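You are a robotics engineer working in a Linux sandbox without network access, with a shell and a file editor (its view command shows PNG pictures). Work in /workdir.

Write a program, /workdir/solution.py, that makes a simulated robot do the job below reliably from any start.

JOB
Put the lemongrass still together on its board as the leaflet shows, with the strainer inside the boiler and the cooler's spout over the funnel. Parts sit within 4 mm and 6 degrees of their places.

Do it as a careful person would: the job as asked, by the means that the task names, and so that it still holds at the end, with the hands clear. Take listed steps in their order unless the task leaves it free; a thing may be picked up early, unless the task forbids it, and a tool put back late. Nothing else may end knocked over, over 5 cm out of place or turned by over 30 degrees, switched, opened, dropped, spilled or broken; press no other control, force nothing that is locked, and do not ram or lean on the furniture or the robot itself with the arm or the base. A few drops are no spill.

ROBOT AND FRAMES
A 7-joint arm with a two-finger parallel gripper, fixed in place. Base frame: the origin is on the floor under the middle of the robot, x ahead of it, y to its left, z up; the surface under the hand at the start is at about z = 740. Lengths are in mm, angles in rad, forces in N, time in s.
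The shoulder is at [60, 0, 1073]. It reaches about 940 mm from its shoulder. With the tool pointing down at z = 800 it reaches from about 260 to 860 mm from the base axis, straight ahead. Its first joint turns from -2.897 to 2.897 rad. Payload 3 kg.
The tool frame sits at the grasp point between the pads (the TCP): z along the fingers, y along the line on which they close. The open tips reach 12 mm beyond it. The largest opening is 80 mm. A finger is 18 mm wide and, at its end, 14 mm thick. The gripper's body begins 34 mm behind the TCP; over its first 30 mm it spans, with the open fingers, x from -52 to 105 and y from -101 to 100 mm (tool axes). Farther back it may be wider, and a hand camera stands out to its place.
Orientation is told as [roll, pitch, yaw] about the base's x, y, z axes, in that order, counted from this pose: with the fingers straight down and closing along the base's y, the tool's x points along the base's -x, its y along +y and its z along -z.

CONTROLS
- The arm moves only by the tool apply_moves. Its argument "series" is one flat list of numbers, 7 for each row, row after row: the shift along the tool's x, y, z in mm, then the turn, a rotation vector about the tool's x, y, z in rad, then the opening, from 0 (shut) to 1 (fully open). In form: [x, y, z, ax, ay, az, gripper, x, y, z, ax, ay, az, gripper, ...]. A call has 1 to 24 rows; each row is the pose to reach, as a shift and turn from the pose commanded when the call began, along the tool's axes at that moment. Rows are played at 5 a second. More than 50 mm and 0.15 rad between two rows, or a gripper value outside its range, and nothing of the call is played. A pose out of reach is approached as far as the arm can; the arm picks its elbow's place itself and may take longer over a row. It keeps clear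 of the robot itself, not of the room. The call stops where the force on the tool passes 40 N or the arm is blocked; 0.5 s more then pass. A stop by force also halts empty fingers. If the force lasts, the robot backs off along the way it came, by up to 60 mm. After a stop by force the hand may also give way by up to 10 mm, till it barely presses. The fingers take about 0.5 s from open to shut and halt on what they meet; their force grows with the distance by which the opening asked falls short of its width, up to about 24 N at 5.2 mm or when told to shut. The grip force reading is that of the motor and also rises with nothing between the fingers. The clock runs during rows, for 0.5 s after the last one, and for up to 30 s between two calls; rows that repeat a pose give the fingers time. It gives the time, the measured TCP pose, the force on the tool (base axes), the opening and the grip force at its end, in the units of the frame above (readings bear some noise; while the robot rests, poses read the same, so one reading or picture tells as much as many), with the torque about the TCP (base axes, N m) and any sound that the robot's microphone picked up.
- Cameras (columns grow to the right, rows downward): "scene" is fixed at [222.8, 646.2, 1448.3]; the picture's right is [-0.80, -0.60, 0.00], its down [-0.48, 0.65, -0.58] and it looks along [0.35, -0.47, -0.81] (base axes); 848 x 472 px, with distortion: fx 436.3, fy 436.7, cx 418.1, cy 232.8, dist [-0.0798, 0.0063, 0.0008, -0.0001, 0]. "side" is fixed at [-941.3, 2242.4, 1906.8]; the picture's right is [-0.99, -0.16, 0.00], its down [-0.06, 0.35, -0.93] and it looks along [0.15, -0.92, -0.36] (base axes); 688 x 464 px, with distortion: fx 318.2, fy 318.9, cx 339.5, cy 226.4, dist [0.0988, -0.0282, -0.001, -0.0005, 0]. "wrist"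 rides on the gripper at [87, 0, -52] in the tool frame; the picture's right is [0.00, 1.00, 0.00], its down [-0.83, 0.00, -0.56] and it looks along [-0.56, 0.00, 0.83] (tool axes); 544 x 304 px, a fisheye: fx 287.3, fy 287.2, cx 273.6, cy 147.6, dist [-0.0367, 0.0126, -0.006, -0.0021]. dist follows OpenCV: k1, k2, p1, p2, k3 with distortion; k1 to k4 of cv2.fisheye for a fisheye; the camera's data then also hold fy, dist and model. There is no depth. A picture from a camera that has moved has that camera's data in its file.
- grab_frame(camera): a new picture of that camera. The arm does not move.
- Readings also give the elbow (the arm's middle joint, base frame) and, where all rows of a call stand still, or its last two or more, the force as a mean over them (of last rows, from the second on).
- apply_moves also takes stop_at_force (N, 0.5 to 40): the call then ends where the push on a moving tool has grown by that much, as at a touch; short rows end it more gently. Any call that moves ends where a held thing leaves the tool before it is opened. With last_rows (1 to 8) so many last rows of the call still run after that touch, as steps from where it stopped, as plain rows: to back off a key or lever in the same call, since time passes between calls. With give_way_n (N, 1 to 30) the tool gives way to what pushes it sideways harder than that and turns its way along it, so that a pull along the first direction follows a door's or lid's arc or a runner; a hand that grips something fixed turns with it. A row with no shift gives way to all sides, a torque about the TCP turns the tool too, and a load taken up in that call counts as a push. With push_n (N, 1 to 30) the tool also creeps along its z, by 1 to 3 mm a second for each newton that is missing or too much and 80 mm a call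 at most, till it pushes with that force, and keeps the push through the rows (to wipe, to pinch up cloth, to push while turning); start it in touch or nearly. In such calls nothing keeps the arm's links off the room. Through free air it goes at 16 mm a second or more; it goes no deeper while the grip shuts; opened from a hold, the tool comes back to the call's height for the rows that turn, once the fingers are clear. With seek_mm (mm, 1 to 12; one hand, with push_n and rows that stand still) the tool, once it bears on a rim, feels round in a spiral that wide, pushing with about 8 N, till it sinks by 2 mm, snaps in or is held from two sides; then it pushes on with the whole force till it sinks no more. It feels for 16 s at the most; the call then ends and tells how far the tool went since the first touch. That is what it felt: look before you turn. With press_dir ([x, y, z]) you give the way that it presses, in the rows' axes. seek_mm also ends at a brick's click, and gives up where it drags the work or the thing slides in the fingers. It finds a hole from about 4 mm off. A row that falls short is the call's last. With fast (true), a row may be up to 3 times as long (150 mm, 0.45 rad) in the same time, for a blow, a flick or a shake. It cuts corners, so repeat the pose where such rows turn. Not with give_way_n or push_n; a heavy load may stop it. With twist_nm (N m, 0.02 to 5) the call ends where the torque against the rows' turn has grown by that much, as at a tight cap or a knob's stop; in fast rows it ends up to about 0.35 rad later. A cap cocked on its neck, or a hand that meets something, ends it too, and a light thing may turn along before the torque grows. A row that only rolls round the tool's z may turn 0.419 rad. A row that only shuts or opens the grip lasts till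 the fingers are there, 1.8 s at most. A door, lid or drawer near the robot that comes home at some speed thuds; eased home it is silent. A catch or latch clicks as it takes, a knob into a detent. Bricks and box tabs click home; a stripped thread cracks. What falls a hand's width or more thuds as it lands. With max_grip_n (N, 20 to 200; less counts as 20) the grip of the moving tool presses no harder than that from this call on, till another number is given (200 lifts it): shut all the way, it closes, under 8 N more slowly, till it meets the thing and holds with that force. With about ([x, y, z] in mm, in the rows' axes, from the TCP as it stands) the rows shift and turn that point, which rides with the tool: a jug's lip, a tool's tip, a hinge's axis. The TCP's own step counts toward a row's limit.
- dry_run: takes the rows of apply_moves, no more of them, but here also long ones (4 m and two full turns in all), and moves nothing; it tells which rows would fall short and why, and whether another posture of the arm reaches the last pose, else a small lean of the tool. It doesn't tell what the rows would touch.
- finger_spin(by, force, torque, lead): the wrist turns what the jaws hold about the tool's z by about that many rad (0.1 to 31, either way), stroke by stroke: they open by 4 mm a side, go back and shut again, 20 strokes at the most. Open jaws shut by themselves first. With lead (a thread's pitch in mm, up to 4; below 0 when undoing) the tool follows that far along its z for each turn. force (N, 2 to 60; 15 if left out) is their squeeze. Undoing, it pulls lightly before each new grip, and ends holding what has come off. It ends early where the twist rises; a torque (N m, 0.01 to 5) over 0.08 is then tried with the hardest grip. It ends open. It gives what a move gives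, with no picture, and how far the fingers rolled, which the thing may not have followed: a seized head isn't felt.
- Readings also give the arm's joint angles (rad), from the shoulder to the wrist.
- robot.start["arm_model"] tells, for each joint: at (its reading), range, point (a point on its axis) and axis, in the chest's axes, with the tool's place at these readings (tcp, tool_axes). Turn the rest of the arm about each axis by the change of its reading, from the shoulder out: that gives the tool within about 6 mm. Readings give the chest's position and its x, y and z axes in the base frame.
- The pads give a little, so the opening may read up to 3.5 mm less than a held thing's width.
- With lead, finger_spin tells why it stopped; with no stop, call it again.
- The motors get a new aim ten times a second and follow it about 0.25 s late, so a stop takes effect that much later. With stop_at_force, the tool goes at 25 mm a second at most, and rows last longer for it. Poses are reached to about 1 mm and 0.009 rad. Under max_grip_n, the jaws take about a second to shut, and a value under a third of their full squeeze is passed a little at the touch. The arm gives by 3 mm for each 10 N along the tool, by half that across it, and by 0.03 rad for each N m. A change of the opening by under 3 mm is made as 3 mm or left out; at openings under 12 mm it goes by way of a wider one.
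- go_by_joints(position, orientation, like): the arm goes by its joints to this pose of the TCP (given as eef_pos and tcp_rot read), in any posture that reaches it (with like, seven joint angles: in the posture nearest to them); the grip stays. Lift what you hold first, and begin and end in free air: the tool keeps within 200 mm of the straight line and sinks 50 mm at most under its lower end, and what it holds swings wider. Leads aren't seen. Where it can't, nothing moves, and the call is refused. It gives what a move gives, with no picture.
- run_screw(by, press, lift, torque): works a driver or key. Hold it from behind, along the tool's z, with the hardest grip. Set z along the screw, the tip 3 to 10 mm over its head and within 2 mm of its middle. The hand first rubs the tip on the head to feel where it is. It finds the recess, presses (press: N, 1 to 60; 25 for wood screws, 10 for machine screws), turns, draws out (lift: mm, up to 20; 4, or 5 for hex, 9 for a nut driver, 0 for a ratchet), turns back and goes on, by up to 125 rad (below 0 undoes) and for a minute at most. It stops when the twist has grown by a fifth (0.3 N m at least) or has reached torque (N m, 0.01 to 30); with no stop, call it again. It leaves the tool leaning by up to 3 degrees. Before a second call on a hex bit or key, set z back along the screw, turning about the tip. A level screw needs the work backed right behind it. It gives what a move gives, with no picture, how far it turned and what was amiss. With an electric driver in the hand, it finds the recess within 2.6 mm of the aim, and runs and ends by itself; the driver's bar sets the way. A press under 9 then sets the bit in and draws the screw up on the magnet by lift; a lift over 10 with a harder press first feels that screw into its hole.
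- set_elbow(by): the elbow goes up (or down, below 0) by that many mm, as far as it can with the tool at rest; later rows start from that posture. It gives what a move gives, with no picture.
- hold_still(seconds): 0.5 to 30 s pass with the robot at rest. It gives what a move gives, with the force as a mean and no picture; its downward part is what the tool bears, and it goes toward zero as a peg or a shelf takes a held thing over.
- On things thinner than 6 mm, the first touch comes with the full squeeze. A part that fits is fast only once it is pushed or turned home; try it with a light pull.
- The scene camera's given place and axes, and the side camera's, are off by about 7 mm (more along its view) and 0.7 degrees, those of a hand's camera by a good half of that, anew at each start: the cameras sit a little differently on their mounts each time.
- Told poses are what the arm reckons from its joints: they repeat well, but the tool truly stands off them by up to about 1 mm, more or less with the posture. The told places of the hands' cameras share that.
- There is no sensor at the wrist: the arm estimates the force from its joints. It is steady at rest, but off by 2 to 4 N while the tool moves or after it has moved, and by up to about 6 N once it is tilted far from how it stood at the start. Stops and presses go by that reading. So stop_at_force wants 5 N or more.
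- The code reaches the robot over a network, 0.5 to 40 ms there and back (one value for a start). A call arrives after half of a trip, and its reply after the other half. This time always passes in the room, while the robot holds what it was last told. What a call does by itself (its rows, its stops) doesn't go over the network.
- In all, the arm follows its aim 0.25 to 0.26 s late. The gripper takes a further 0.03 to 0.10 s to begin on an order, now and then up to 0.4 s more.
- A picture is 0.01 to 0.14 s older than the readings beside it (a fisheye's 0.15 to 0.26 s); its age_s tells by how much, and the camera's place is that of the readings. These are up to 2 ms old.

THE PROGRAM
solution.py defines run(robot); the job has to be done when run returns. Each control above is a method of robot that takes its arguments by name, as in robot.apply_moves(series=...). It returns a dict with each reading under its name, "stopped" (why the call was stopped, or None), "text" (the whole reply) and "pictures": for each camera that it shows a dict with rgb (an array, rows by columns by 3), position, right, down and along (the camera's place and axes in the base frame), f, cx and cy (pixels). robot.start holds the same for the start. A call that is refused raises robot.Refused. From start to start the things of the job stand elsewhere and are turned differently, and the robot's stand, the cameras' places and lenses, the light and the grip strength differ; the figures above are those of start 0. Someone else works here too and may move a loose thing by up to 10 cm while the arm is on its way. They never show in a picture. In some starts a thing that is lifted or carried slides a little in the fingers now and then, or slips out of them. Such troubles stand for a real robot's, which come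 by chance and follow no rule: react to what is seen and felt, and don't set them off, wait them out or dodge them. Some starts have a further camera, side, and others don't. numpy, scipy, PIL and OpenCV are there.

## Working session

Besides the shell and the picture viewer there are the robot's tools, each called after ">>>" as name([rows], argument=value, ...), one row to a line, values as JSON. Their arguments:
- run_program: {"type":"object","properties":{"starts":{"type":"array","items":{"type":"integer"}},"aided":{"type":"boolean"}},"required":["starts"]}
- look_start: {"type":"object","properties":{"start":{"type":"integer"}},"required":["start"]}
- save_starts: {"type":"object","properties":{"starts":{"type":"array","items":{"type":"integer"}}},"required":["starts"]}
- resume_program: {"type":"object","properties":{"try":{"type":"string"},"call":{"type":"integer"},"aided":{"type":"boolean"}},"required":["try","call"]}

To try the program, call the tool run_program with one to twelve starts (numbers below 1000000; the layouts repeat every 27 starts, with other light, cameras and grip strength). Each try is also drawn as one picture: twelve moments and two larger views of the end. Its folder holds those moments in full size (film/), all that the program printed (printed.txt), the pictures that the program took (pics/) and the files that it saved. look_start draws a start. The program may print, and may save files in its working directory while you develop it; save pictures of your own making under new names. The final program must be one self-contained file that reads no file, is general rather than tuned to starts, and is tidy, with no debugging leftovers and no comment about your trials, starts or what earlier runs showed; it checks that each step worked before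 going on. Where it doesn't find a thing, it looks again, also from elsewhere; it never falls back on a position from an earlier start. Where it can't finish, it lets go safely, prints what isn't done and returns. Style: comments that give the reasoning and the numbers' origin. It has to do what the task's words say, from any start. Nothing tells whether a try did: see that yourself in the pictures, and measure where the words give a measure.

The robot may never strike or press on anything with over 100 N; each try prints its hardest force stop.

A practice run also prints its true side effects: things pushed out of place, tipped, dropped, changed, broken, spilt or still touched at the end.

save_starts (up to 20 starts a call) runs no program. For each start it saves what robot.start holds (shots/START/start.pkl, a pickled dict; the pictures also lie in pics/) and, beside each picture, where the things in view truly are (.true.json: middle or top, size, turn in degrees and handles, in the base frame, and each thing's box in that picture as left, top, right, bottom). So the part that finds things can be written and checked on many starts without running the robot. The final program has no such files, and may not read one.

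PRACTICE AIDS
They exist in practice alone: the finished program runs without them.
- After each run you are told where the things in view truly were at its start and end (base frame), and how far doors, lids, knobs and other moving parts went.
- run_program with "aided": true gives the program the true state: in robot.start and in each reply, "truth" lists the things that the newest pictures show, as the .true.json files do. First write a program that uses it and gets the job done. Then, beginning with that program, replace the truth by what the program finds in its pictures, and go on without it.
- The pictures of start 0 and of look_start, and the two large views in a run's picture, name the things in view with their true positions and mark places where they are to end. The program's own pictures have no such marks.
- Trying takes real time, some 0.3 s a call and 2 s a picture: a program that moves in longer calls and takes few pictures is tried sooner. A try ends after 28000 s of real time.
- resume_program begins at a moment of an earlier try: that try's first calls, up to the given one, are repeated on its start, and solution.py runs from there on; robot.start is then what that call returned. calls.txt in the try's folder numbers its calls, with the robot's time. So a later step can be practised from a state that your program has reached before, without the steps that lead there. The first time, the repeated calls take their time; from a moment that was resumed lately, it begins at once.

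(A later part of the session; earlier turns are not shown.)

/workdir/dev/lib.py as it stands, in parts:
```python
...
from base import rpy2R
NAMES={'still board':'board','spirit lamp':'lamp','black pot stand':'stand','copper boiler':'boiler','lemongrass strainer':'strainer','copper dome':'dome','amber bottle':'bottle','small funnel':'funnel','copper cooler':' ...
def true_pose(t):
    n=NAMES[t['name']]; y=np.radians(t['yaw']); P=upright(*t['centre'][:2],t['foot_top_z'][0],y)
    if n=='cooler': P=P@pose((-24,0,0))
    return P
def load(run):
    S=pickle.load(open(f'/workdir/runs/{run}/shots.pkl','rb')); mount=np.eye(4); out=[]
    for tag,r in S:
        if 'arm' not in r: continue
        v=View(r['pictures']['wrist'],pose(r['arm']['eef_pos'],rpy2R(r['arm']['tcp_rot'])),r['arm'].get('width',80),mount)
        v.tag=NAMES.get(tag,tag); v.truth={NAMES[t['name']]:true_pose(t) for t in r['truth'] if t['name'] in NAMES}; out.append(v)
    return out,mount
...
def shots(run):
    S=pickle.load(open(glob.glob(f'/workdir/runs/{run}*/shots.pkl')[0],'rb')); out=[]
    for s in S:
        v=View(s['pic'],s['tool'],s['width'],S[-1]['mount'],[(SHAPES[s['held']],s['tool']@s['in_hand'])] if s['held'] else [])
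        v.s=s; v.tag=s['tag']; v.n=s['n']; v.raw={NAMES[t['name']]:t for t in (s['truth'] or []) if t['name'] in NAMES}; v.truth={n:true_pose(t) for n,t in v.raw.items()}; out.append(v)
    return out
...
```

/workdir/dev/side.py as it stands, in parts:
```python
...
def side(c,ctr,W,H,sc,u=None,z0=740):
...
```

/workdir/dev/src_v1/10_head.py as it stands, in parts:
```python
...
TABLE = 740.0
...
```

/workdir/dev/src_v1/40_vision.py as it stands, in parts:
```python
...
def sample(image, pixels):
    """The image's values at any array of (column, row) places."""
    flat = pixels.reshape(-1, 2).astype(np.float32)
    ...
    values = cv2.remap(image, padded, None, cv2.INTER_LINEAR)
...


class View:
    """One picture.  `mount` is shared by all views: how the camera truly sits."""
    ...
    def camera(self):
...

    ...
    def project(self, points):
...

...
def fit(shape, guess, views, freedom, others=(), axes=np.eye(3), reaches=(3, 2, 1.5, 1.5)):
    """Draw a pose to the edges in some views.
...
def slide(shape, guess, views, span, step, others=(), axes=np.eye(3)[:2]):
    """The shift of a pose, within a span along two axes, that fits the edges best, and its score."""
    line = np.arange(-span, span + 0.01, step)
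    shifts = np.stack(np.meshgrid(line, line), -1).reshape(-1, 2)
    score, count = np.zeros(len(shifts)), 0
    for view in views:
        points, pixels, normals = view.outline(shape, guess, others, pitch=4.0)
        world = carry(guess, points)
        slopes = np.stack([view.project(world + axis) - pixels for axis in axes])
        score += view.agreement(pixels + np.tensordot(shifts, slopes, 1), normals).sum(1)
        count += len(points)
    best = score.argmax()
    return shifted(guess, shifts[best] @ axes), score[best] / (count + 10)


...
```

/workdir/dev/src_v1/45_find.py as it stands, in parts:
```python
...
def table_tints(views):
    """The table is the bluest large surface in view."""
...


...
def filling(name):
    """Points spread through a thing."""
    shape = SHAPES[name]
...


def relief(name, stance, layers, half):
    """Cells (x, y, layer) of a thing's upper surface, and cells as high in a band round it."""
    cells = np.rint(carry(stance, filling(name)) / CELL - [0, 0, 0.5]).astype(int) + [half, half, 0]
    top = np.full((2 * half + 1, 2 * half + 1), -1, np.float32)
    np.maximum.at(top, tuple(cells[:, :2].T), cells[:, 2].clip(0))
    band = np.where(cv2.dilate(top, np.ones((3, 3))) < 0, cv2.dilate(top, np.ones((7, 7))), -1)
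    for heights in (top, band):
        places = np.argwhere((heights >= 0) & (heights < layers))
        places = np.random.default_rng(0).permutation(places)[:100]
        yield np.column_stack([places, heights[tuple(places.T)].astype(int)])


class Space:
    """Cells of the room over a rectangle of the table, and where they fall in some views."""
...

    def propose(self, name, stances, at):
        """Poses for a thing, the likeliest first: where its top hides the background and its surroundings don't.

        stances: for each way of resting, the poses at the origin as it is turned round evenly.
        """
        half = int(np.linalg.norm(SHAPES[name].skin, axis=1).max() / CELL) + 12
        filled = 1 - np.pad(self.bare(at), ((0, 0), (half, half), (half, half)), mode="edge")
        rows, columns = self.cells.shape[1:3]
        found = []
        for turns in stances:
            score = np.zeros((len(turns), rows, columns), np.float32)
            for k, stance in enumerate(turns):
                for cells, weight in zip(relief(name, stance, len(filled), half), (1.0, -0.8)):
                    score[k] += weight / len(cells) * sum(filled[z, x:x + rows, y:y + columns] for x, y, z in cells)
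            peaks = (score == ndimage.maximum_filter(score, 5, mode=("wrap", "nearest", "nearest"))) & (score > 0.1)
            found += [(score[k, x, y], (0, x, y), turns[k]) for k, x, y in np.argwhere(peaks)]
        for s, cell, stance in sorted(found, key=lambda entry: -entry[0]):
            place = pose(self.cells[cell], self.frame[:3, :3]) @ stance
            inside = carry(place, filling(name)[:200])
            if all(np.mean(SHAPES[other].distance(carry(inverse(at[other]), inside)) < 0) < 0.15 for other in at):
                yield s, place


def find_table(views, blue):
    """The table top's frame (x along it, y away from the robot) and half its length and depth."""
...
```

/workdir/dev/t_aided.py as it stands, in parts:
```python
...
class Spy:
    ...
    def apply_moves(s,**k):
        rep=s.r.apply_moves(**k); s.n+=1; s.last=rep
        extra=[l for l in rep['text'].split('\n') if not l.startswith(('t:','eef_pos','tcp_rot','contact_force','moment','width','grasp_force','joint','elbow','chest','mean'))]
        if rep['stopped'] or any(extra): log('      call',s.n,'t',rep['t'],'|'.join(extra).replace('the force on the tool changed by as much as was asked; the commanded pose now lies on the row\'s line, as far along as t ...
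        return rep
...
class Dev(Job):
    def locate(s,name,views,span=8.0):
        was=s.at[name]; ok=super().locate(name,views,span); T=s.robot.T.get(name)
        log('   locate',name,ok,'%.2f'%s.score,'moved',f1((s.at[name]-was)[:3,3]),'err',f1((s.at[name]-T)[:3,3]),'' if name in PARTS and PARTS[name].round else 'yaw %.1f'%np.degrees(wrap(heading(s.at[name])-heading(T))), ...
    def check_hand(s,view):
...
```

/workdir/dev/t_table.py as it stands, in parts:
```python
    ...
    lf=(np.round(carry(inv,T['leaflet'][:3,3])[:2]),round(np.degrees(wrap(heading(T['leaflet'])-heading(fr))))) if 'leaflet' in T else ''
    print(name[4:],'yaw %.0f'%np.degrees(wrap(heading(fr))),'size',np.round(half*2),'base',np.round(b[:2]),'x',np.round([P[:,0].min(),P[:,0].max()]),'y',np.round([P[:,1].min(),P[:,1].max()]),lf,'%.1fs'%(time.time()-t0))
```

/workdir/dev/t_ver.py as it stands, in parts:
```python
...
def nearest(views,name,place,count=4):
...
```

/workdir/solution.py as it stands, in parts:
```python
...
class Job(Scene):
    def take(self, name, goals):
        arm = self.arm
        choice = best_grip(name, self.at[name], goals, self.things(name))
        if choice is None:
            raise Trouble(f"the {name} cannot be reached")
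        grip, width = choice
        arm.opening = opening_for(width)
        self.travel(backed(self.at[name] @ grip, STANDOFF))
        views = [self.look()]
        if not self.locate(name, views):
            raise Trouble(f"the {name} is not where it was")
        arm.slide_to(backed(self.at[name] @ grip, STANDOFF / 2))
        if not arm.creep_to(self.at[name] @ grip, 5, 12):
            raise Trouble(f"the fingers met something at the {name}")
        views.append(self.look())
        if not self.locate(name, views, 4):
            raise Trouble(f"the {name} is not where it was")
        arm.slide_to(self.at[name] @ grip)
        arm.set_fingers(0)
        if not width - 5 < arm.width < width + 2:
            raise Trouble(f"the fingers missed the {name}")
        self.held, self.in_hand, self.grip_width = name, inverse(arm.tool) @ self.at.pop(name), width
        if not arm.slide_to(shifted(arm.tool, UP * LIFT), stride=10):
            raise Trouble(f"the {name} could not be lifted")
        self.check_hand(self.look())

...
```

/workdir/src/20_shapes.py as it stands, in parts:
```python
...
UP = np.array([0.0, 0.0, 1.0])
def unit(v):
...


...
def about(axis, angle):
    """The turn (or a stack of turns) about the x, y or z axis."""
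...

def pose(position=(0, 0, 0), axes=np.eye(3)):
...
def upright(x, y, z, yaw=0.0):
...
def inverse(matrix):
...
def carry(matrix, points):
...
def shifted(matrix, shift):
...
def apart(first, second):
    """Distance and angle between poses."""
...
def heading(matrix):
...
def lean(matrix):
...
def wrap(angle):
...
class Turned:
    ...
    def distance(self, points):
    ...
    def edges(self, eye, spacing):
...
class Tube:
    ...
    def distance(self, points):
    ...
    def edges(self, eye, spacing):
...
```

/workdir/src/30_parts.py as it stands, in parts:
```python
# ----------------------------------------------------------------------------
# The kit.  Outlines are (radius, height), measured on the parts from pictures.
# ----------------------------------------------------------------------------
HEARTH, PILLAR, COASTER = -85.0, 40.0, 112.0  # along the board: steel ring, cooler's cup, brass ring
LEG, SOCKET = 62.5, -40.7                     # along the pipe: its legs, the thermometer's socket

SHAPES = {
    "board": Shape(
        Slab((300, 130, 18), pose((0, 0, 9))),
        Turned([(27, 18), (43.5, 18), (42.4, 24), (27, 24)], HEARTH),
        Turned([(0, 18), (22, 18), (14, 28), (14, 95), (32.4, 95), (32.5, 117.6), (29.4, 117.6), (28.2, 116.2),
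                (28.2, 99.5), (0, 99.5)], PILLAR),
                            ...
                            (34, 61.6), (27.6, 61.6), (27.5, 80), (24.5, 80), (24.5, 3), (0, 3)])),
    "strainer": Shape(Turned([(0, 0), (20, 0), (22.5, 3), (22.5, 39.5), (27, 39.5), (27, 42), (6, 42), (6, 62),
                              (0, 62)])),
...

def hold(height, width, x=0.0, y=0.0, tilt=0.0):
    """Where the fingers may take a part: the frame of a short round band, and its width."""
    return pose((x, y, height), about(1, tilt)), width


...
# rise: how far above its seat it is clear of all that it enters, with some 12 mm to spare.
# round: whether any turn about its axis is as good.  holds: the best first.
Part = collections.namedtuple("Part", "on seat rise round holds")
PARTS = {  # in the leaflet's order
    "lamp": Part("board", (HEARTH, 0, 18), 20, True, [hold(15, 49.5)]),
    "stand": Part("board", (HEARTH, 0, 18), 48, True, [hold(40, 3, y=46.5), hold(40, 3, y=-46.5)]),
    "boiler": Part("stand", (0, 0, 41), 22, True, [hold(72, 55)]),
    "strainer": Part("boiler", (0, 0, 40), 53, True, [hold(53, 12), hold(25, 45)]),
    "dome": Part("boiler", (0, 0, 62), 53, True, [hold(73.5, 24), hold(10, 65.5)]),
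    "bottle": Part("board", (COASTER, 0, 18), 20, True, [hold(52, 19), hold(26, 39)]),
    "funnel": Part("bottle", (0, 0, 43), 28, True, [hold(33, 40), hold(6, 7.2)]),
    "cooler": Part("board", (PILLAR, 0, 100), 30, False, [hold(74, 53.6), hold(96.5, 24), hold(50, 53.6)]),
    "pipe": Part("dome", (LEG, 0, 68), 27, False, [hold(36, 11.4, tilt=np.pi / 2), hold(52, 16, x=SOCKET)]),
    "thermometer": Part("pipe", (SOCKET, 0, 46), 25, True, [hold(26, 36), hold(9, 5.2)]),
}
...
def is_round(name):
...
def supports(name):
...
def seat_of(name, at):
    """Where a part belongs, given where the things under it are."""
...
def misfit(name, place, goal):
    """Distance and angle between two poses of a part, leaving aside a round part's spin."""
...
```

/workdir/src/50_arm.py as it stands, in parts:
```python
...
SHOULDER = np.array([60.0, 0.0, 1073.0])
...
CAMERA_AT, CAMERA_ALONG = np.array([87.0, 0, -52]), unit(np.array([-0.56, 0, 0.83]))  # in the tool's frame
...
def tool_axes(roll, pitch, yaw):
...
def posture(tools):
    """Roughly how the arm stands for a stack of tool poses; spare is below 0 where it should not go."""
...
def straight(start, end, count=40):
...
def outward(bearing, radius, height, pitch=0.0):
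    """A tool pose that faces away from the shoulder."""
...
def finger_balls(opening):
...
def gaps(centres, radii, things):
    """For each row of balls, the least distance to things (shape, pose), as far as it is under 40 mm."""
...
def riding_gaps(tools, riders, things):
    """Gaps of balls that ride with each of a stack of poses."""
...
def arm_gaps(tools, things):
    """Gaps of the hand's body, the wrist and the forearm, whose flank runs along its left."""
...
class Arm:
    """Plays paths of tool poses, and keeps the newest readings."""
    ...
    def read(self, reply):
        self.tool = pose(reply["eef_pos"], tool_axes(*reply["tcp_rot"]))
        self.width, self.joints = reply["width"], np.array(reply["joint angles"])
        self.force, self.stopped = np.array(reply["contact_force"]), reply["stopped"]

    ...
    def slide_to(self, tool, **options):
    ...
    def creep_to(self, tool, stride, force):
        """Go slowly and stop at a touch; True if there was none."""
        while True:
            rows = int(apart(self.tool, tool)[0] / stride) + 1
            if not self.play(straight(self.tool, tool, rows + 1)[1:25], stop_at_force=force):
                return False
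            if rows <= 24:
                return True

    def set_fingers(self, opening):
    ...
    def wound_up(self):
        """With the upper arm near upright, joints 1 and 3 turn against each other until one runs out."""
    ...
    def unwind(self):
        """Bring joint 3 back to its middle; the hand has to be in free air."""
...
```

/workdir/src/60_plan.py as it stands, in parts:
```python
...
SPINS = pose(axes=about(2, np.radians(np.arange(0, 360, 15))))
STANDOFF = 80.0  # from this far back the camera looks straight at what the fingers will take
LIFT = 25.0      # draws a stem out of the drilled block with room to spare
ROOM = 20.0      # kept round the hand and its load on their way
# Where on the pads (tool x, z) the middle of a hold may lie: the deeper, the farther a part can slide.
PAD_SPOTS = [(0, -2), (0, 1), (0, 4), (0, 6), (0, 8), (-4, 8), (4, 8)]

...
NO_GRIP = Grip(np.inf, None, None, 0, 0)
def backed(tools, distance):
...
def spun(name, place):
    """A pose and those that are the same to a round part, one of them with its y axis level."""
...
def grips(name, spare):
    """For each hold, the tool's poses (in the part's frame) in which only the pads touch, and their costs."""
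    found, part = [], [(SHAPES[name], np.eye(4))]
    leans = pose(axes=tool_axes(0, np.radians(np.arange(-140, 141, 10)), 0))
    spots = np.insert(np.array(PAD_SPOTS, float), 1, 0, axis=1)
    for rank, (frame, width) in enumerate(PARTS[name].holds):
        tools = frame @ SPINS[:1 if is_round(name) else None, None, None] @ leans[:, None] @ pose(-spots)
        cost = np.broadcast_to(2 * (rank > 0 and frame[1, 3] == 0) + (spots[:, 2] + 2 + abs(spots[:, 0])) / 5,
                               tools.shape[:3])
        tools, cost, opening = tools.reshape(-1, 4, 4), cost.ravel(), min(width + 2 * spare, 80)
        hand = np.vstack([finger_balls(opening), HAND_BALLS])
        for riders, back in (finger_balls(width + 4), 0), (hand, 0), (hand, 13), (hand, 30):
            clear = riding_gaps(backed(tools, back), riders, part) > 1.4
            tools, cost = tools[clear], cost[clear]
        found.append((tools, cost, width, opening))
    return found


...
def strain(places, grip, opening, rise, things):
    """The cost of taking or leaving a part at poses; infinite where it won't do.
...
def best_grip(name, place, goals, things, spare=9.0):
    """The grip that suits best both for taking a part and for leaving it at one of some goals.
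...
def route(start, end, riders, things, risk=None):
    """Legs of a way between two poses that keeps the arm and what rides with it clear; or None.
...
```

```bash
cd /workdir && python3 - <<'E'
s=open('src/60_plan.py').read()
s=s.replace("(0, 8), (-4, 8), (4, 8)]","(0, 8), (-4, 2), (4, 2), (-4, 8), (4, 8)]")
s=s.replace("for rank, (frame, width) in enumerate(PARTS[name].holds):","for frame, width, worse in PARTS[name].holds:")
s=s.replace('''np.broadcast_to(2 * (rank > 0 and frame[1, 3] == 0) + (spots[:, 2] + 2 + abs(spots[:, 0])) / 5,
                               tools.shape[:3])''','''np.broadcast_to(worse + (spots[:, 2] + 2 + abs(spots[:, 0])) / 5, tools.shape[:3])''')
s=s.replace("finger_balls(width + 4), 0)","finger_balls(width + 6), 0)")
open('src/60_plan.py','w').write(s)
s=open('src/30_parts.py').read()
s=s.replace('''def hold(height, width, x=0.0, y=0.0, tilt=0.0):
    """Where the fingers may take a part: the frame of a short round band, and its width."""
    return pose((x, y, height), about(1, tilt)), width''','''def hold(height, width, worse=0.0, x=0.0, y=0.0, tilt=0.0):
    """Where the fingers may take a part: a short round band's frame, its width, and what it costs extra."""
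    return pose((x, y, height), about(1, tilt)), width, worse''')
for a in ("hold(25, 45","hold(10, 65.5","hold(26, 39","hold(6, 7.2","hold(96.5, 24","hold(50, 53.6","hold(52, 16","hold(9, 5.2"): s=s.replace(a,a+", 2")
s=s.replace("  holds: the best first.","")
open('src/30_parts.py','w').write(s)

s=open('src/45_find.py').read()
s=s.replace('''            found += [(score[k, x, y], (0, x, y), turns[k]) for k, x, y in np.argwhere(peaks)]
        for s, cell, stance in sorted(found, key=lambda entry: -entry[0]):''','''            found += [(score[k, x, y], (0, x, y), turns[k]) for k, x, y in np.argwhere(peaks)]
        for _, cell, stance in sorted(found, key=lambda entry: -entry[0]):''')
s=s.replace('''            inside = carry(place, filling(name)[:200])
            if all(np.mean(SHAPES[other].distance(carry(inverse(at[other]), inside)) < 0) < 0.15 for other in at):
                yield s, place
''','''            if overlap(name, place, at) < 0.25:
                yield place
''')
s=s.replace('''def relief(''','''def overlap(name, place, at):
    """The share of a thing that a pose would put well inside other things."""
    points = carry(place, filling(name)[:200])
    return sum(np.mean(SHAPES[other].distance(carry(inverse(at[other]), points)) < -2) for other in at)


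def resting(name, places, level):
    """Poses raised or lowered until the thing touches a level."""
    lowest = (places[..., 2, :3] @ SHAPES[name].skin.T).min(-1) + places[..., 2, 3]
    return shifted(places, np.multiply.outer(level - lowest, UP))


def stances(name, tumbled):
    """For each way in which a thing may rest on the table or on wood, its poses as it is turned round."""
    if not tumbled:
        return [pose(axes=about(2, np.radians(np.arange(0, 360, 360 if is_round(name) else 6))))]
    # The cooler may lie on any side, the pipe on two; the pipe is thin, so it is turned in finer steps.
    tilts = np.radians(np.arange(15, 181, 15) if is_round(name) else [75, 90, 105])
    rolls = np.radians({"cooler": np.arange(0, 360, 45), "pipe": [90, 270]}.get(name, [0]))
    turns = about(2, np.radians(np.arange(0, 360, 6 if name == "pipe" else 15)))
    found = stances(name, False)
    for tilt, roll in itertools.product(tilts, rolls):
        axes = turns @ about(1, tilt) @ about(2, roll)
        found.append(resting(name, pose(-axes @ SHAPES[name].middle, axes), 0.0))
    return found + [shifted(turned, 18 * UP) for turned in found]


def relief(''')
s=s.replace("def propose(self, name, stances, at):","def propose(self, name, tumbled, at):").replace('''        """Poses for a thing, the likeliest first: where its top hides the background and its surroundings don't.

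        stances: for each way of resting, the poses at the origin as it is turned round evenly.
        """''','''        """Poses for a thing, the likeliest first: where its top hides the background and its surroundings don't."""''').replace("for turns in stances:","for turns in stances(name, tumbled):")
s+='''

def clearest(views, name, place, count=4):
    """The views that show most of a thing from nearest."""
    points = carry(place, SHAPES[name].skin[::10])
    merit = np.array([np.mean(sample(view.free, view.project(points)) > 0.99)
                      / np.linalg.norm(points.mean(0) - view.camera[:3, 3]) for view in views])
    return [views[k] for k in np.argsort(-merit)[:count] if merit[k] > 0]


def confirm(name, guess, views, at, tumbled):
    """Fit a rough pose to the edges; returns the score and the pose."""
    shape, others = SHAPES[name], [(SHAPES[other], at[other]) for other in at]
    views = clearest(views, name, guess)
    if not views:
        return 0.0, guess
    span = 24 if name == "leaflet" else 12
    place, _ = slide(shape, guess, views, span, span / 8, others)
    tipping = 0.15 * tumbled
    freedom = [4, 4, 4 * (name in PARTS), tipping, tipping, 0.15 * (tumbled or not is_round(name))]
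    place, score = fit(shape, place, views, freedom, others, reaches=(6, 4, 3, 2, 1.5))
    return score * (overlap(name, place, at) < 0.15), place


def settled(name, place):
    """A fitted pose without the small errors that the table and a flat foot rule out."""
    if lean(place) < 0.06:
        place = upright(*place[:3, 3], heading(place))
    down = resting(name, place, TABLE)
    return down if name in PARTS and place[2, 3] - down[2, 3] < 2.5 else place


def find(name, space, at, tumbled=False, guesses=()):
    """The score and pose of the best fit of a thing among the proposed places and some guesses."""
    proposed = itertools.islice(space.propose(name, tumbled, at), 40 if tumbled else 8)
    fits = [confirm(name, guess, space.views, at, tumbled) for guess in [*guesses, *proposed]]
    return max(fits, key=lambda entry: entry[0], default=(0.0, None))
'''
open('src/45_find.py','w').write(s)
E
cat > src/70_scene.py <<'E'

# ----------------------------------------------------------------------------
# What is where: looking, and moving about among things.
# ----------------------------------------------------------------------------

# Shares of an outline that lie on edges.  A thing in its place gives 0.45 to 0.85, another thing about 0.25.
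SEEN, SURE = 0.3, 0.42
TALLEST = 120.0  # nothing but the leaflet and the still stands higher above the table
# The large things first, so that a small shape is not fitted into one of them.
SEARCH_ORDER = ("board", "leaflet", "block", "boiler", "dome", "stand", "cooler", "strainer", "lamp", "bottle",
                "funnel", "thermometer", "pipe")


class Trouble(Exception):
    """A step did not work as planned."""


class Scene:
    def __init__(self, robot):
        self.robot, self.arm = robot, Arm(robot)
        self.mount = np.eye(4)
        self.at = {}       # poses of the things that are found and not in the hand
        self.lost = {}     # where those were last that have to be sought
        self.held = self.in_hand = self.grip = None
        self.blue = self.table = self.half = None

    def things(self, *without):
        return [(SHAPES[name], place) for name, place in self.at.items() if name not in without]

    def bounds(self):
        """The table's top, raised over all that is not found yet, and the wall behind it."""
        unknown = len(self.at) + bool(self.held) < len(SHAPES)
        found = [(Beyond, pose((0, 0, TABLE + TALLEST * unknown)))]
        if self.table is not None:
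            found.append((Beyond, self.table @ pose((0, self.half[1], 0), about(0, np.pi / 2))))
        return found

    def obstacles(self, *without):
        return self.things(*without) + self.bounds()

    def inland(self, points):
        """How far points are from the table's edge."""
        return (self.half - abs(carry(inverse(self.table), points)[..., :2])).min(-1)

    def look(self):
        picture = self.robot.grab_frame(camera="wrist")["pictures"]["wrist"]
        load = [(SHAPES[self.held], self.arm.tool @ self.in_hand)] if self.held else []
        return View(picture, self.arm.tool, self.arm.width, self.mount, load)

    def riders(self):
        """The fingers and what they hold, as balls in the tool's frame."""
        if not self.held:
            return finger_balls(max(self.arm.opening, self.arm.width))
        skin = carry(self.in_hand, SHAPES[self.held].skin[::3])
        return np.vstack([finger_balls(self.arm.width), np.column_stack([skin, np.zeros(len(skin))])])

    def risk(self, path):
        """What a fall of the held part would cost: more from high up, and far more near the table's edge."""
        middles = (path @ self.in_hand @ pose(SHAPES[self.held].middle))[:, :3, 3]
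        return (middles[:, 2] - TABLE) / 30 + 20 * np.exp(-self.inland(middles).clip(-40) / 40)

    def way_to(self, tool):
        legs = route(self.arm.tool, tool, self.riders(), self.obstacles(), self.risk if self.held else None)
        if legs is None:
            raise Trouble("there is no clear way for the arm")
        return legs

    def follow(self, legs, **options):
        for leg in legs:
            if not self.arm.follow(leg, stride=20 if self.held else 28, **options):
                raise Trouble(f"the arm stopped short ({self.arm.stopped or 'out of reach'})")

    def stand_back(self):
        """Go to free air, above even the leaflet."""
        x, y, _ = self.arm.tool[:3, 3] - SHOULDER
        self.follow(self.way_to(outward(np.arctan2(y, x), 400, TABLE + 380)))

    def travel(self, tool):
        if self.arm.wound_up() and not self.held:
            self.stand_back()
            self.arm.unwind()
        self.follow(self.way_to(tool))

    def viewpoints(self, target, distance, subject):
        """Tool poses with room, from which the camera looks at a point unhindered."""
        pitch, yaw = (a.ravel() for a in np.meshgrid(np.radians([0, 15, -15, 30]), np.radians(np.arange(0, 360, 20))))
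        axes = tool_axes(0 * pitch, pitch, yaw)
        tools = pose(target - axes @ (distance * CAMERA_ALONG + CAMERA_AT), axes)
        things, eyes = self.obstacles(), (tools @ pose(CAMERA_AT))[:, :3, 3]
        sight = gaps(np.linspace(target + 30 * unit(eyes - target), eyes, 30, axis=1), 0.0, self.things(*subject))
        room = np.minimum(arm_gaps(tools, things), riding_gaps(tools, self.riders(), things))
        return tools[(posture(tools).spare > 0.1) & (room > ROOM + 5) & (sight > 3)]

    def look_around(self, target, distance, count, subject=()):
        """Pictures of a point from places as far apart as can be."""
        self.arm.opening = 80.0  # open fingers are farthest out of the picture
        for farther in (1, 1.25, 1.6, 2):
            tools = self.viewpoints(target, distance * farther, subject)
            if len(tools) >= 3 * count:
                break
        if not len(tools):
            raise Trouble("there is no place to look from")
        chosen = [np.argmin(apart(tools, self.arm.tool)[1])]
        while len(chosen) < min(count, len(tools)):
            chosen.append(np.argmax(np.min([np.minimum(apart(tools, tools[k])[1], 1.6) for k in chosen], axis=0)
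                                    - 0.05 * apart(tools, tools[chosen[0]])[1]))
        views = []
        for tool in sorted(tools[chosen], key=lambda tool: -posture(tool[None]).roll[0]):
            self.travel(tool)
            views.append(self.look())
        return views

    def sweep(self, bearings, radius, height, pitch):
        """Pictures from high up along an arc round the shoulder."""
        self.arm.opening, views = 80.0, []
        for bearing in bearings:
            self.travel(outward(bearing, radius, height, pitch))
            views.append(self.look())
        return views

    def overview(self, turn):
        """Pictures of the whole table, from other places at each turn."""
        corners = carry(self.table, np.array([[1, -0.4, 0], [-1, -0.4, 0]]) * np.append(self.half, 0)) - SHOULDER
        bearings = np.linspace(*np.arctan2(corners[:, 1], corners[:, 0]), 5 + turn % 2)
        return self.sweep(bearings, (640, 500, 570)[turn % 3], TABLE + 350, (0.3, 0.2, 0.0)[turn % 3])

    def search_table(self, views, names, tumbled=False):
        space = Space(views, self.blue, self.table, self.half, TALLEST)
        for name in names:
            if name not in self.at:
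                score, place = find(name, space, self.at, tumbled and name in PARTS)
                if score > (SURE if name in PARTS else SEEN):
                    self.at[name] = settled(name, place)

    def calibrate(self, views):
        names = [name for name in self.at if name != "leaflet"]
        sightings = [[SHAPES[name], self.at[name], views, self.things(name), [5, 5, 0.3, 0, 0, 0.05 * (not is_round(name))]]
                     for name in names]
        calibrate(sightings, self.mount)
        self.at.update((name, sighting[1]) for name, sighting in zip(names, sightings))

    def survey(self):
        """Find the table, then the board, which also shows how the camera sits, then all else."""
        self.arm.slide_to(pose((*self.arm.tool[:2, 3], TABLE + 390), self.arm.tool[:3, :3]))
        views = self.sweep(np.radians(np.arange(85, -66, -30)), 370, TABLE + 390, 0.2)
        self.blue = table_tints(views)
        self.table, self.half = find_table(views, self.blue)
        calibrated = False
        for turn in range(3):
            views += self.overview(turn)
            self.table, self.half = find_table(views, self.blue)
            self.search_table(views, ("board", "leaflet"))
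            if "board" not in self.at or "leaflet" not in self.at:
                continue
            if not calibrated:
                views += self.look_around(carry(self.at["board"], (0, 0, 40)), 290, 4, ["board"])
                self.calibrate(views)
                self.calibrate(views)
                calibrated = True
            self.search_table(views, SEARCH_ORDER, tumbled=turn == 2)
            if len(self.at) < len(SHAPES) and "block" in self.at:  # small parts hardly stand out against its wood
                views += self.look_around(carry(self.at["block"], (0, 0, 20)), 280, 3, ["block"])
                self.search_table(views, SEARCH_ORDER)
            if len(self.at) == len(SHAPES):
                return self.calibrate(views)
        raise Trouble("not found: " + ", ".join(name for name in SHAPES if name not in self.at))

    def locate(self, name, views, span=8.0):
        """Update where a thing rests; False if it is not near where it was."""
        shape, others = SHAPES[name], self.things(name)
        place, _ = slide(shape, self.at[name], views, span, span / 8, others)
        turning = 0 if is_round(name) and lean(place) < 0.01 else 0.05
        place, score = fit(shape, place, views, [3, 3, 0, 0, 0, turning], others)
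        self.score = score
        if score > SEEN:
            self.at[name] = place
        return score > SEEN

    def study(self, name):
        """Look at a part from several sides and fit all of its pose, also which way round it is."""
        shape, at = SHAPES[name], {other: place for other, place in self.at.items() if other != name}
        views = self.look_around(carry(self.at[name], shape.middle), 210, 4, [name])
        turns = SPINS[:1] if is_round(name) else SPINS[::12 if name == "pipe" else 1]
        score, place = max((confirm(name, guess, views, at, True) for guess in self.at[name] @ turns),
                           key=lambda entry: entry[0])
        self.score = score
        if score < SEEN:
            self.lose(name)
            raise Trouble(f"the {name} is not where it was")
        self.at[name] = settled(name, place)
        return views

    def lose(self, name):
        self.lost[name] = self.at.pop(name)

    def seek(self, name, guesses=()):
        """Find a thing again that was moved or has fallen: near where it was, then all over the table."""
        spot = carry(self.lost[name], SHAPES[name].middle) * [1, 1, 0] + TABLE * UP
        views = self.look_around(spot + 30 * UP, 320, 4, list(self.at))
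        for other in [other for other in self.at if other in PARTS and other not in self.done]:
            if np.linalg.norm(self.at[other][:3, 3] - spot) < 150 and not self.locate(other, views):
                self.lose(other)  # what falls may have knocked it
        half = np.full(2, 140 + SHAPES[name].radius)
        space = Space(views, self.blue, pose(spot, self.table[:3, :3]), half, TALLEST)
        for turn in range(3):
            score, place = find(name, space, self.at, name in PARTS, guesses)
            self.score = score
            if score > (SURE, SURE, SEEN)[turn]:
                self.at[name] = settled(name, place)
                return self.lost.pop(name)
            if turn < 2:
                views += self.overview(turn + 1)
                space = Space(views, self.blue, self.table, self.half, TALLEST)
        raise Trouble(f"the {name} is nowhere to be seen")

    def check_hand(self, view):
        """Update how the held part sits: it can slide down between the pads, or swing about them."""
        shape, others, tool = SHAPES[self.held], self.things(), view.tool
        down = unit(tool[2, 1] * tool[:3, 1] - UP)
        axes = np.column_stack([down, tool[:3, 1], np.cross(down, tool[:3, 1])])
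        found = []
        for swing in np.radians([0, 8, -8, 16, -16, 25, -25, 35, -35, 45, -45, 55, -55, 65, -65]):
            guess = tool @ pose(axes=about(1, swing)) @ self.in_hand
            guess, _ = slide(shape, shifted(guess, 6 * down), [view], 8, 0.5, others, axes.T[:1])
            place, score = fit(shape, guess, [view], [2, 0.3, 0.6, 0.01, 0.03, 0.01], others, axes)
            found.append((score - 0.08 * (swing != 0), place))
            if found[0][0] > SURE:
                break
        score, place = max(found, key=lambda entry: entry[0])
        self.score = score
        if score > SEEN:
            self.in_hand = inverse(tool) @ place
            view.load = [(shape, place)]
        return score > SEEN
E
python3 - <<'E'
s=open('/workdir/src/40_vision.py').read()
s=s.replace('''    """The shift of a pose, within a span along two axes, that fits the edges best, and its score."""''','''    """The shift of a pose, within a span along some axes, that fits the edges best, and its score."""''')
s=s.replace("np.stack(np.meshgrid(line, line), -1).reshape(-1, 2)","np.stack(np.meshgrid(*[line] * len(axes)), -1).reshape(-1, len(axes))")
open('/workdir/src/40_vision.py','w').write(s)
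E
cat > src/80_job.py <<'E'

# ----------------------------------------------------------------------------
# The job.
# ----------------------------------------------------------------------------

HARD = 8.0       # a grip that costs more is worth an extra move to avoid
SEATED = 2.8     # mm above its seat; the lowest rim that a part can land on is 5 mm high
# Where to try next when a part lands on a rim: the narrowest clearances are about 1.5 mm a side.
RETRIES = [(0, 0), (0, 0)] + [(r * np.cos(a), r * np.sin(a)) for r in (1.8, 3.5) for a in np.radians([0, 180, 60, 240, 120, 300])]


class Job(Scene):
    def __init__(self, robot):
        super().__init__(robot)
        self.done = set()
        self.moves = collections.Counter()

    def take(self, name, grip):
        arm = self.arm
        self.at[name], arm.opening = grip.place, grip.opening
        self.travel(backed(grip.place @ grip.tool, STANDOFF))
        for back, span in (STANDOFF / 2, 8), (0, 4):
            if not self.locate(name, [self.look()], span):
                self.lose(name)
                raise Trouble(f"the {name} is not where it was")
            arm.slide_to(backed(self.at[name] @ grip.tool, back + STANDOFF / 4))
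        tool = self.at[name] @ grip.tool
        if not arm.creep_to(tool, 4, 10) and apart(arm.tool, tool)[0] > 2.5:
            self.lose(name)
            raise Trouble(f"the fingers met something at the {name}")
        arm.set_fingers(0)
        if not grip.width - 5 < arm.width < grip.width + 2:
            self.lose(name)
            raise Trouble(f"the fingers missed the {name}")
        self.locate(name, [self.look()], 2)
        self.held, self.grip, self.in_hand = name, grip, inverse(arm.tool) @ self.at.pop(name)
        self.done.discard(name)
        self.moves[name] += 1
        self.follow([straight(arm.tool, shifted(arm.tool, UP * ROOM))])
        self.check_hand(self.look())

    def bring(self, goals, rise):
        """Carry the held part to above the goal that suits its grip best; returns that goal and a picture."""
        for _ in range(3):
            grip = inverse(self.in_hand)
            cost = strain(goals, grip, self.grip.opening, rise, self.obstacles())
            if not np.isfinite(cost.min()):
                raise Trouble(f"the {self.held} cannot be put down as it is held")
            goal = goals[np.argmin(cost + 0.4 * apart(goals @ grip, self.arm.tool)[1])]
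            # An empty board may have been pushed aside meanwhile, so the first part goes ready for a touch.
            self.follow(self.way_to(shifted(goal, UP * rise) @ grip), **({} if self.done else {"stop_at_force": 12}))
            view = self.look()
            self.check_hand(view)
            if misfit(self.held, self.arm.tool @ self.in_hand, goal)[1] < 0.08:
                return goal, view
        raise Trouble(f"the {self.held} keeps swinging in the fingers")

    def lower(self, goal):
        """Lower the held part towards a goal until it bears; returns how far above the goal that was."""
        arm, tool = self.arm, goal @ inverse(self.in_hand)
        self.follow([straight(arm.tool, shifted(tool, UP * max(arm.tool[2, 3] - tool[2, 3], 6)))])
        if arm.creep_to(shifted(tool, UP * 5), 2.5, 6):
            arm.creep_to(shifted(tool, -UP * 5), 1, 6)
        if arm.width < 1:
            raise Trouble(f"the {self.held} left the fingers")
        if arm.tool[2, 3] - tool[2, 3] > SEATED:  # it may only have slid in the fingers
            self.check_hand(self.look())
        return (arm.tool @ self.in_hand)[2, 3] - goal[2, 3]

    def release(self, place):
        name, self.held = self.held, None
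        self.at[name] = place
        self.arm.set_fingers(self.grip.opening)
        self.follow([straight(self.arm.tool, backed(self.arm.tool, STANDOFF / 4))])
        self.follow([straight(self.arm.tool, backed(self.arm.tool, STANDOFF * 3 / 4))])
        if not self.locate(name, [self.look()], 4) or apart(self.at[name], place)[0] > 3:
            self.lose(name)
            raise Trouble(f"the {name} did not stay where it was put")

    def put_in(self):
        name, rise = self.held, PARTS[self.held].rise
        goal, view = self.bring(spun(name, seat_of(name, self.at)), rise)
        for count, offset in enumerate(RETRIES):
            if count < 2:
                if count:
                    view = self.look()
                for support in supports(name):
                    if not self.locate(support, [view], 5) and support == "board" and not self.done:
                        raise Trouble("the board is not where it was")
            seat = seat_of(name, self.at)
            goal = pose(seat[:3, 3] + (*offset, 0), (goal if is_round(name) else seat)[:3, :3])
            self.short = self.lower(goal)
            if self.short < SEATED:
                self.release(goal)
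                return self.done.add(name)
            self.follow([straight(self.arm.tool, shifted(self.arm.tool, UP * 8))])
        raise Trouble(f"the {name} does not go in")

    def put_down(self, goals):
        goal, _ = self.bring(goals, ROOM)
        if self.lower(goal) > 2 * SEATED:
            raise Trouble(f"something is in the way under the {self.held}")
        self.release(goal)

    def finished_still(self):
        at = dict(self.at)
        for name in PARTS:
            at[name] = at[name] if name in self.done else seat_of(name, at)
        return at

    def spare_places(self, name, near, tilt=0.0):
        """Poses for a part on free spots of the table that are in easy reach, also once the still stands."""
        lines = [np.arange(-h, h, 25) for h in self.half]
        spots = carry(self.table, np.stack(np.meshgrid(*lines, [0]), -1).reshape(-1, 3))
        taken = [(other, place) for at in (self.at, self.finished_still()) for other, place in at.items()
                 if other != name]
        skins = np.vstack([carry(place, SHAPES[other].skin[::6])[:, :2] for other, place in taken])
        free = np.array([np.linalg.norm(skins - spot[:2], axis=1).min() for spot in spots]) - SHAPES[name].radius
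        cost = (abs(np.linalg.norm(spots[:, :2], axis=1) - 560) / 100 + np.linalg.norm(spots - near, axis=1) / 300
                + 8 * np.exp(-free / 50) + 8 * np.exp(-self.inland(spots) / 50))
        chosen = []
        for spot in spots[np.argsort(cost)]:
            if len(chosen) < 3 and all(np.linalg.norm(spot - other) > 90 for other in chosen):
                chosen.append(spot)
        places = pose(np.array(chosen))[:, None] @ SPINS
        tilts = pose(axes=about(1, np.array([tilt, -tilt] if tilt else [0.0])))
        return resting(name, (places[:, :, None] @ tilts @ pose(-SHAPES[name].middle)).reshape(-1, 4, 4), TABLE)

    def plan_aside(self, name, tilt=0.0, spare=9.0):
        goals = self.spare_places(name, self.at[name][:3, 3], tilt)
        return best_grip(name, self.at[name], goals, self.obstacles(name), spare), goals

    def set_aside(self, name, grip, goals):
        self.take(name, grip)
        self.put_down(goals)

    def cost_in_turn(self, name):
        """What a part will cost once those before it are in the still."""
        still, order = self.finished_still(), list(PARTS)
        at = {**self.at, **{other: still[other] for other in order[:order.index(name)]}}
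        things = [(SHAPES[other], at[other]) for other in at if other != name] + self.bounds()
        return best_grip(name, at[name], spun(name, still[name]), things).cost

    def fetch_early(self, todo):
        """Bring forward a part that the growing still would put out of reach; True if one was moved."""
        for name in todo[1:]:
            if self.moves[name] or lean(self.at[name]) > 0.1:
                continue
            later = self.cost_in_turn(name)
            if later > HARD:
                grip, goals = self.plan_aside(name)
                if grip.cost < later - 2:
                    self.set_aside(name, grip, goals)
                    return True
        return False

    def install(self, name):
        """Put a part in, or take a step towards that: stand it up, or clear the way to it."""
        if not is_round(name) or lean(self.at[name]) > 0.01:
            self.study(name)
        goals, tilt = spun(name, seat_of(name, self.at)), lean(self.at[name])
        for spare in (9.0, 4.0):
            grip = best_grip(name, self.at[name], goals, self.obstacles(name), spare)
            if grip.cost > HARD and (self.moves[name] < 2 or tilt > 0.1 or grip is NO_GRIP):
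                for less in [0.0] + [angle for angle in np.radians([60, 90]) if angle < tilt - 0.4]:
                    aside, places = self.plan_aside(name, less, spare)
                    if aside.cost < grip.cost - 3:
                        return self.set_aside(name, aside, places)
            if grip is not NO_GRIP:
                self.take(name, grip)
                return self.put_in()
        loose = [other for other in PARTS if other not in self.done and other != name]
        for other in sorted(loose, key=lambda other: apart(self.at[other], self.at[name])[0])[:3]:
            grip, places = self.plan_aside(other)
            if grip is not NO_GRIP and apart(self.at[other], self.at[name])[0] < 220:
                return self.set_aside(other, grip, places)
        raise Trouble(f"the {name} cannot be reached")

    def recover(self):
        """After trouble: free the hand, and find what has gone."""
        arm = self.arm
        if self.held and arm.width < 1:
            self.lost[self.held], self.held = arm.tool @ self.in_hand, None
            arm.slide_to(shifted(arm.tool, UP * 40), stride=10)
        elif self.held:
            self.put_down(self.spare_places(self.held, arm.tool[:3, 3]))
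            self.locate("board", self.look_around(carry(self.at["board"], (0, 0, 40)), 290, 2, ["board"])) or self.lose("board")
        elif self.lost:
            arm.set_fingers(max(arm.opening, arm.width + 12))
            arm.slide_to(backed(arm.tool, 40), stride=10)
        while self.lost:
            name = min(self.lost, key=SEARCH_ORDER.index)
            self.seek(name, [self.lost[name]])

    def build(self):
        troubled = False
        for _ in range(40):
            try:
                if troubled:
                    self.recover()
                todo, troubled = [name for name in PARTS if name not in self.done], False
                if not todo:
                    return
                if not self.fetch_early(todo):
                    self.install(todo[0])
            except Trouble as trouble:
                self.note(trouble)
                troubled = True
E
cat > dev/t_run.py <<'E'

import pickle, time, traceback
NAMES={'still board':'board','spirit lamp':'lamp','black pot stand':'stand','copper boiler':'boiler','lemongrass strainer':'strainer','copper dome':'dome','amber bottle':'bottle','small funnel':'funnel','copper cooler':'cooler','copper pipe':'pipe','thermometer':'thermometer','drilled block':'block','leaflet':'leaflet'}
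def true_pose(t):
    n=NAMES[t['name']]; y=np.radians(t['yaw']); P=upright(*t['centre'][:2],t['foot_top_z'][0],y)
    if n=='cooler': P=P@pose((-24,0,0))
    return P
F=open('log.txt','w')
def log(*a): print(*a,file=F,flush=True)
def f1(v): return '('+' '.join('%.1f'%x for x in v)+')'
class Spy:
    """Passes calls on; keeps the truth for the log only."""
    def __init__(s,r): s.r=r; s.start=r.start; s.Refused=r.Refused; s.T={}; s.raw={}; s.note(r.start); s.shots=[]; s.n=0; s.last=r.start; s.tag=''; s.hook=None
    def note(s,rep):
        for t in rep.get('truth') or []:
            if t['name'] in NAMES: s.T[NAMES[t['name']]]=true_pose(t); s.raw[NAMES[t['name']]]=t
    def grab_frame(s,**k):
        rep=s.r.grab_frame(**k); s.n+=1; s.note(rep); j=s.job
        s.shots.append(dict(pic=rep['pictures']['wrist'],truth=rep.get('truth'),tool=j.arm.tool,width=j.arm.width,held=j.held,in_hand=j.in_hand,at=dict(j.at),lost=dict(j.lost),done=set(j.done),blue=j.blue,table=j.table,half=j.half,mount=j.mount.copy(),n=s.n,tag=s.tag)); return rep
    def go_by_joints(s,**k):
        q=s.last['joint angles']; rep=s.r.go_by_joints(**k); s.n+=1; s.last=rep; log('      unwind',s.n,f1(q),f1(rep['joint angles']),rep['stopped']); return rep
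    def apply_moves(s,**k):
        if s.hook: s.hook(s,k)
        rep=s.r.apply_moves(**k); s.n+=1; s.last=rep
        extra=[l for l in rep['text'].split('\n') if not l.startswith(('t:','eef_pos','tcp_rot','contact_force','moment','width','grasp_force','joint','elbow','chest','mean'))]
        if rep['stopped'] or any(extra): log('      call',s.n,'t',rep['t'],'|'.join(extra).replace('the force on the tool changed by as much as was asked; the commanded pose now lies on the row\'s line, as far along as the tool got','force')[:130],'F',rep['contact_force'],'w',rep['width'])
        return rep
class Dev(Job):
    troubles=0
    def err(s,name,place):
        T=s.robot.T.get(name)
        if T is None: return 'tilt %.0f'%np.degrees(lean(place))
        t=s.robot.raw[name]
        if t['tilt']>4: return 'mid %s true %s tilt %.0f/%d'%(f1(carry(place,SHAPES[name].middle)),f1(t['centre']),np.degrees(lean(place)),t['tilt'])
        return 'err '+f1((place-T)[:3,3])+('' if is_round(name) else ' yaw %.1f'%np.degrees(wrap(heading(place)-heading(T))))+' tilt %.0f/%d'%(np.degrees(lean(place)),t['tilt'])
    def note(s,t):
        log('TROUBLE',s.robot.n,t,f1(s.arm.tool[:3,3])); s.troubles+=1
        if s.troubles>7: raise RuntimeError('too many')
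    def locate(s,name,views,span=8.0):
        was=s.at[name]; ok=super().locate(name,views,span)
        log('   locate',s.robot.n,name,ok,'%.2f'%s.score,'moved',f1((s.at[name]-was)[:3,3]),s.err(name,s.at[name])); return ok
    def check_hand(s,view):
        was=s.in_hand; ok=super().check_hand(view)
        log('   hand',s.robot.n,ok,'%.2f'%s.score,'slid',f1((s.in_hand-was)[:3,3]),f1(np.degrees(Rotation.from_matrix(s.in_hand[:3,:3]@was[:3,:3].T).as_rotvec())),s.err(s.held,view.tool@s.in_hand),'w',s.arm.width); return ok
    def study(s,name):
        s.robot.tag='study '+name; r=super().study(name); log('   study',s.robot.n,name,'%.2f'%s.score,s.err(name,s.at[name])); return r
    def seek(s,name,guesses=()):
        s.robot.tag='seek '+name; r=super().seek(name,guesses); log('   seek',s.robot.n,name,'%.2f'%s.score,s.err(name,s.at[name])); return r
    def take(s,name,grip):
        s.robot.tag=name; log(name,'call',s.robot.n,'t',s.robot.last['t'],'cost %.1f lean %.0f pitch %.0f width %.0f'%(grip.cost,np.degrees(np.pi-lean(grip.place@grip.tool)),np.degrees(np.pi-lean(grip.tool)),grip.width)); return super().take(name,grip)
    def lower(s,goal):
        r=super().lower(goal); log('   lower %.1f'%r); return r
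    def put_down(s,goals):
        log('   aside'); return super().put_down(goals)
    def release(s,place):
        n=s.held; super().release(place); T=s.robot.T
        if n in T and 'board' in T: log('   rel',f1(carry(inverse(T['board']),T[n][:3,3])),'yaw %.0f'%np.degrees(wrap(heading(T[n])-heading(T['board']))))
def run(robot):
    spy=Spy(robot); job=spy.job=Dev(spy); spy.tag='survey'; t0=time.process_time()
    if 'HOOK' in globals(): spy.hook=HOOK
    try:
        job.survey()
        log('survey',spy.n,'cpu %.0f'%(time.process_time()-t0),'mount',f1(job.mount[:3,3]),f1(np.degrees(Rotation.from_matrix(job.mount[:3,:3]).as_rotvec())),' '.join(n[:4]+' '+job.err(n,job.at[n]) for n in job.at if n in spy.T and (apart(job.at[n],spy.T[n])[0]>2.5 or n in('cooler','pipe'))))
        job.build(); job.stand_back()
    except Exception: log(traceback.format_exc()); print('crash')
    print(len(job.done),job.troubles); log('end',len(job.done),'t',spy.last['t'],'cpu %.0f'%(time.process_time()-t0))
    pickle.dump(spy.shots,open('shots.pkl','wb'))
E
dev/build.sh dev/t_run.py; cd dev; python3 t_plan.py 2 20
```

```text
1508 solution.py
{'lamp': [261], 'stand': [17, 17], 'boiler': [40], 'strainer': [57, 110], 'dome': [93, 52], 'bottle': [105, 250], 'funnel': [261, 30], 'cooler': [4675, 710, 1840], 'pipe': [3474, 1793], 'thermometer': [261, 30]} 11.289570093154907
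2 la:4/0 st:2/0 bo:1/0 st:3/0 do:2/0 bo:4/20 fu:1/0 co:0/0 pipe:NONE th:2/20 8s 5s
20 la:7/20 st:2/0 bo:1/0 st:2/0 do:3/20 bo:5/20 fu:2/10 co:0/0 pi:1/10 th:0/0 9s 6s
```

>>> run_program(starts=[0,21], aided=true)

```text
start 0: the program ran to its end; ended at 545 s after 290 calls; force stops 0; side effects: none; picture: runs/013_start0/film.png
truly, at the start (base frame, mm): still board middle [653.0, 249.0, 799.0], turned -31.0 degrees; spirit lamp middle [590.0, 92.0, 758.0], turned 11.0 degrees; black pot stand middle [267.0, 380.0, 764.0], turned 24.0 degrees; copper boiler middle [446.0, 410.0, 780.0], turned -34.0 degrees; lemongrass strainer middle [561.0, 537.0, 771.0], turned 27.0 degrees; copper dome middle [349.0, 515.0, 781.0], turned 166.0 degrees; amber bottle middle [409.0, 167.0, 769.0], turned 70.0 degrees; small funnel middle [789.0, -179.0, 758.0], turned -13.0 degrees; copper cooler middle [639.0, -4.0, 791.0], turned -168.0 degrees; copper pipe middle [851.0, 59.0, 773.0], turned -40.0 degrees; thermometer middle [921.0, 107.0, 756.0], turned -102.0 degrees
truly, at the end (base frame, mm): still board middle [653.0, 249.0, 799.0], turned -31.0 degrees; spirit lamp middle [580.0, 292.0, 776.0], turned 11.0 degrees; black pot stand middle [581.0, 291.0, 782.0], turned 24.0 degrees; copper boiler middle [581.0, 291.0, 839.0], turned -34.0 degrees; lemongrass strainer middle [581.0, 291.0, 870.0], turned 27.0 degrees; copper dome middle [581.0, 292.0, 902.0], turned 165.0 degrees; amber bottle middle [750.0, 191.0, 787.0], turned 10.0 degrees; small funnel middle [750.0, 191.0, 819.0], turned 31.0 degrees; copper cooler middle [708.0, 217.0, 891.0], turned -31.0 degrees; copper pipe middle [635.0, 261.0, 958.0], turned -30.0 degrees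; thermometer middle [600.0, 282.0, 991.0], turned -133.0 degrees
10 0

start 21: the program ran to its end; ended at 581 s after 316 calls; force stops 0; side effects: none; picture: runs/013_start21/film.png
truly, at the start (base frame, mm): still board middle [574.0, -139.0, 799.0], turned -90.0 degrees; spirit lamp middle [449.0, -82.0, 758.0], turned 146.0 degrees; black pot stand middle [423.0, 55.0, 764.0], turned 85.0 degrees; copper boiler middle [631.0, 107.0, 780.0], turned 3.0 degrees; lemongrass strainer middle [387.0, 248.0, 771.0], turned 37.0 degrees; copper dome middle [793.0, 251.0, 781.0], turned 136.0 degrees; amber bottle middle [355.0, -49.0, 769.0], turned -78.0 degrees; small funnel middle [365.0, -415.0, 758.0], turned -40.0 degrees; copper cooler middle [421.0, -253.0, 791.0], turned -27.0 degrees; copper pipe middle [397.0, -580.0, 769.0], turned -80.0 degrees; thermometer middle [707.0, -204.0, 756.0], turned 2.0 degrees; drilled block middle [585.0, -450.0, 748.0], turned -90.0 degrees
truly, at the end (base frame, mm): still board middle [574.0, -139.0, 799.0], turned -90.0 degrees; spirit lamp middle [575.0, -54.0, 776.0], turned 131.0 degrees; black pot stand middle [575.0, -55.0, 782.0], turned 115.0 degrees; copper boiler middle [575.0, -54.0, 839.0], turned 4.0 degrees; lemongrass strainer middle [574.0, -54.0, 870.0], turned 34.0 degrees; copper dome middle [575.0, -53.0, 902.0], turned 135.0 degrees; amber bottle middle [575.0, -251.0, 787.0], turned -60.0 degrees; small funnel middle [574.0, -251.0, 819.0], turned -59.0 degrees; copper cooler middle [573.0, -202.0, 891.0], turned -91.0 degrees; copper pipe middle [575.0, -116.0, 958.0], turned -91.0 degrees; thermometer middle [575.0, -74.0, 991.0], turned 2.0 degrees
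10 1
```

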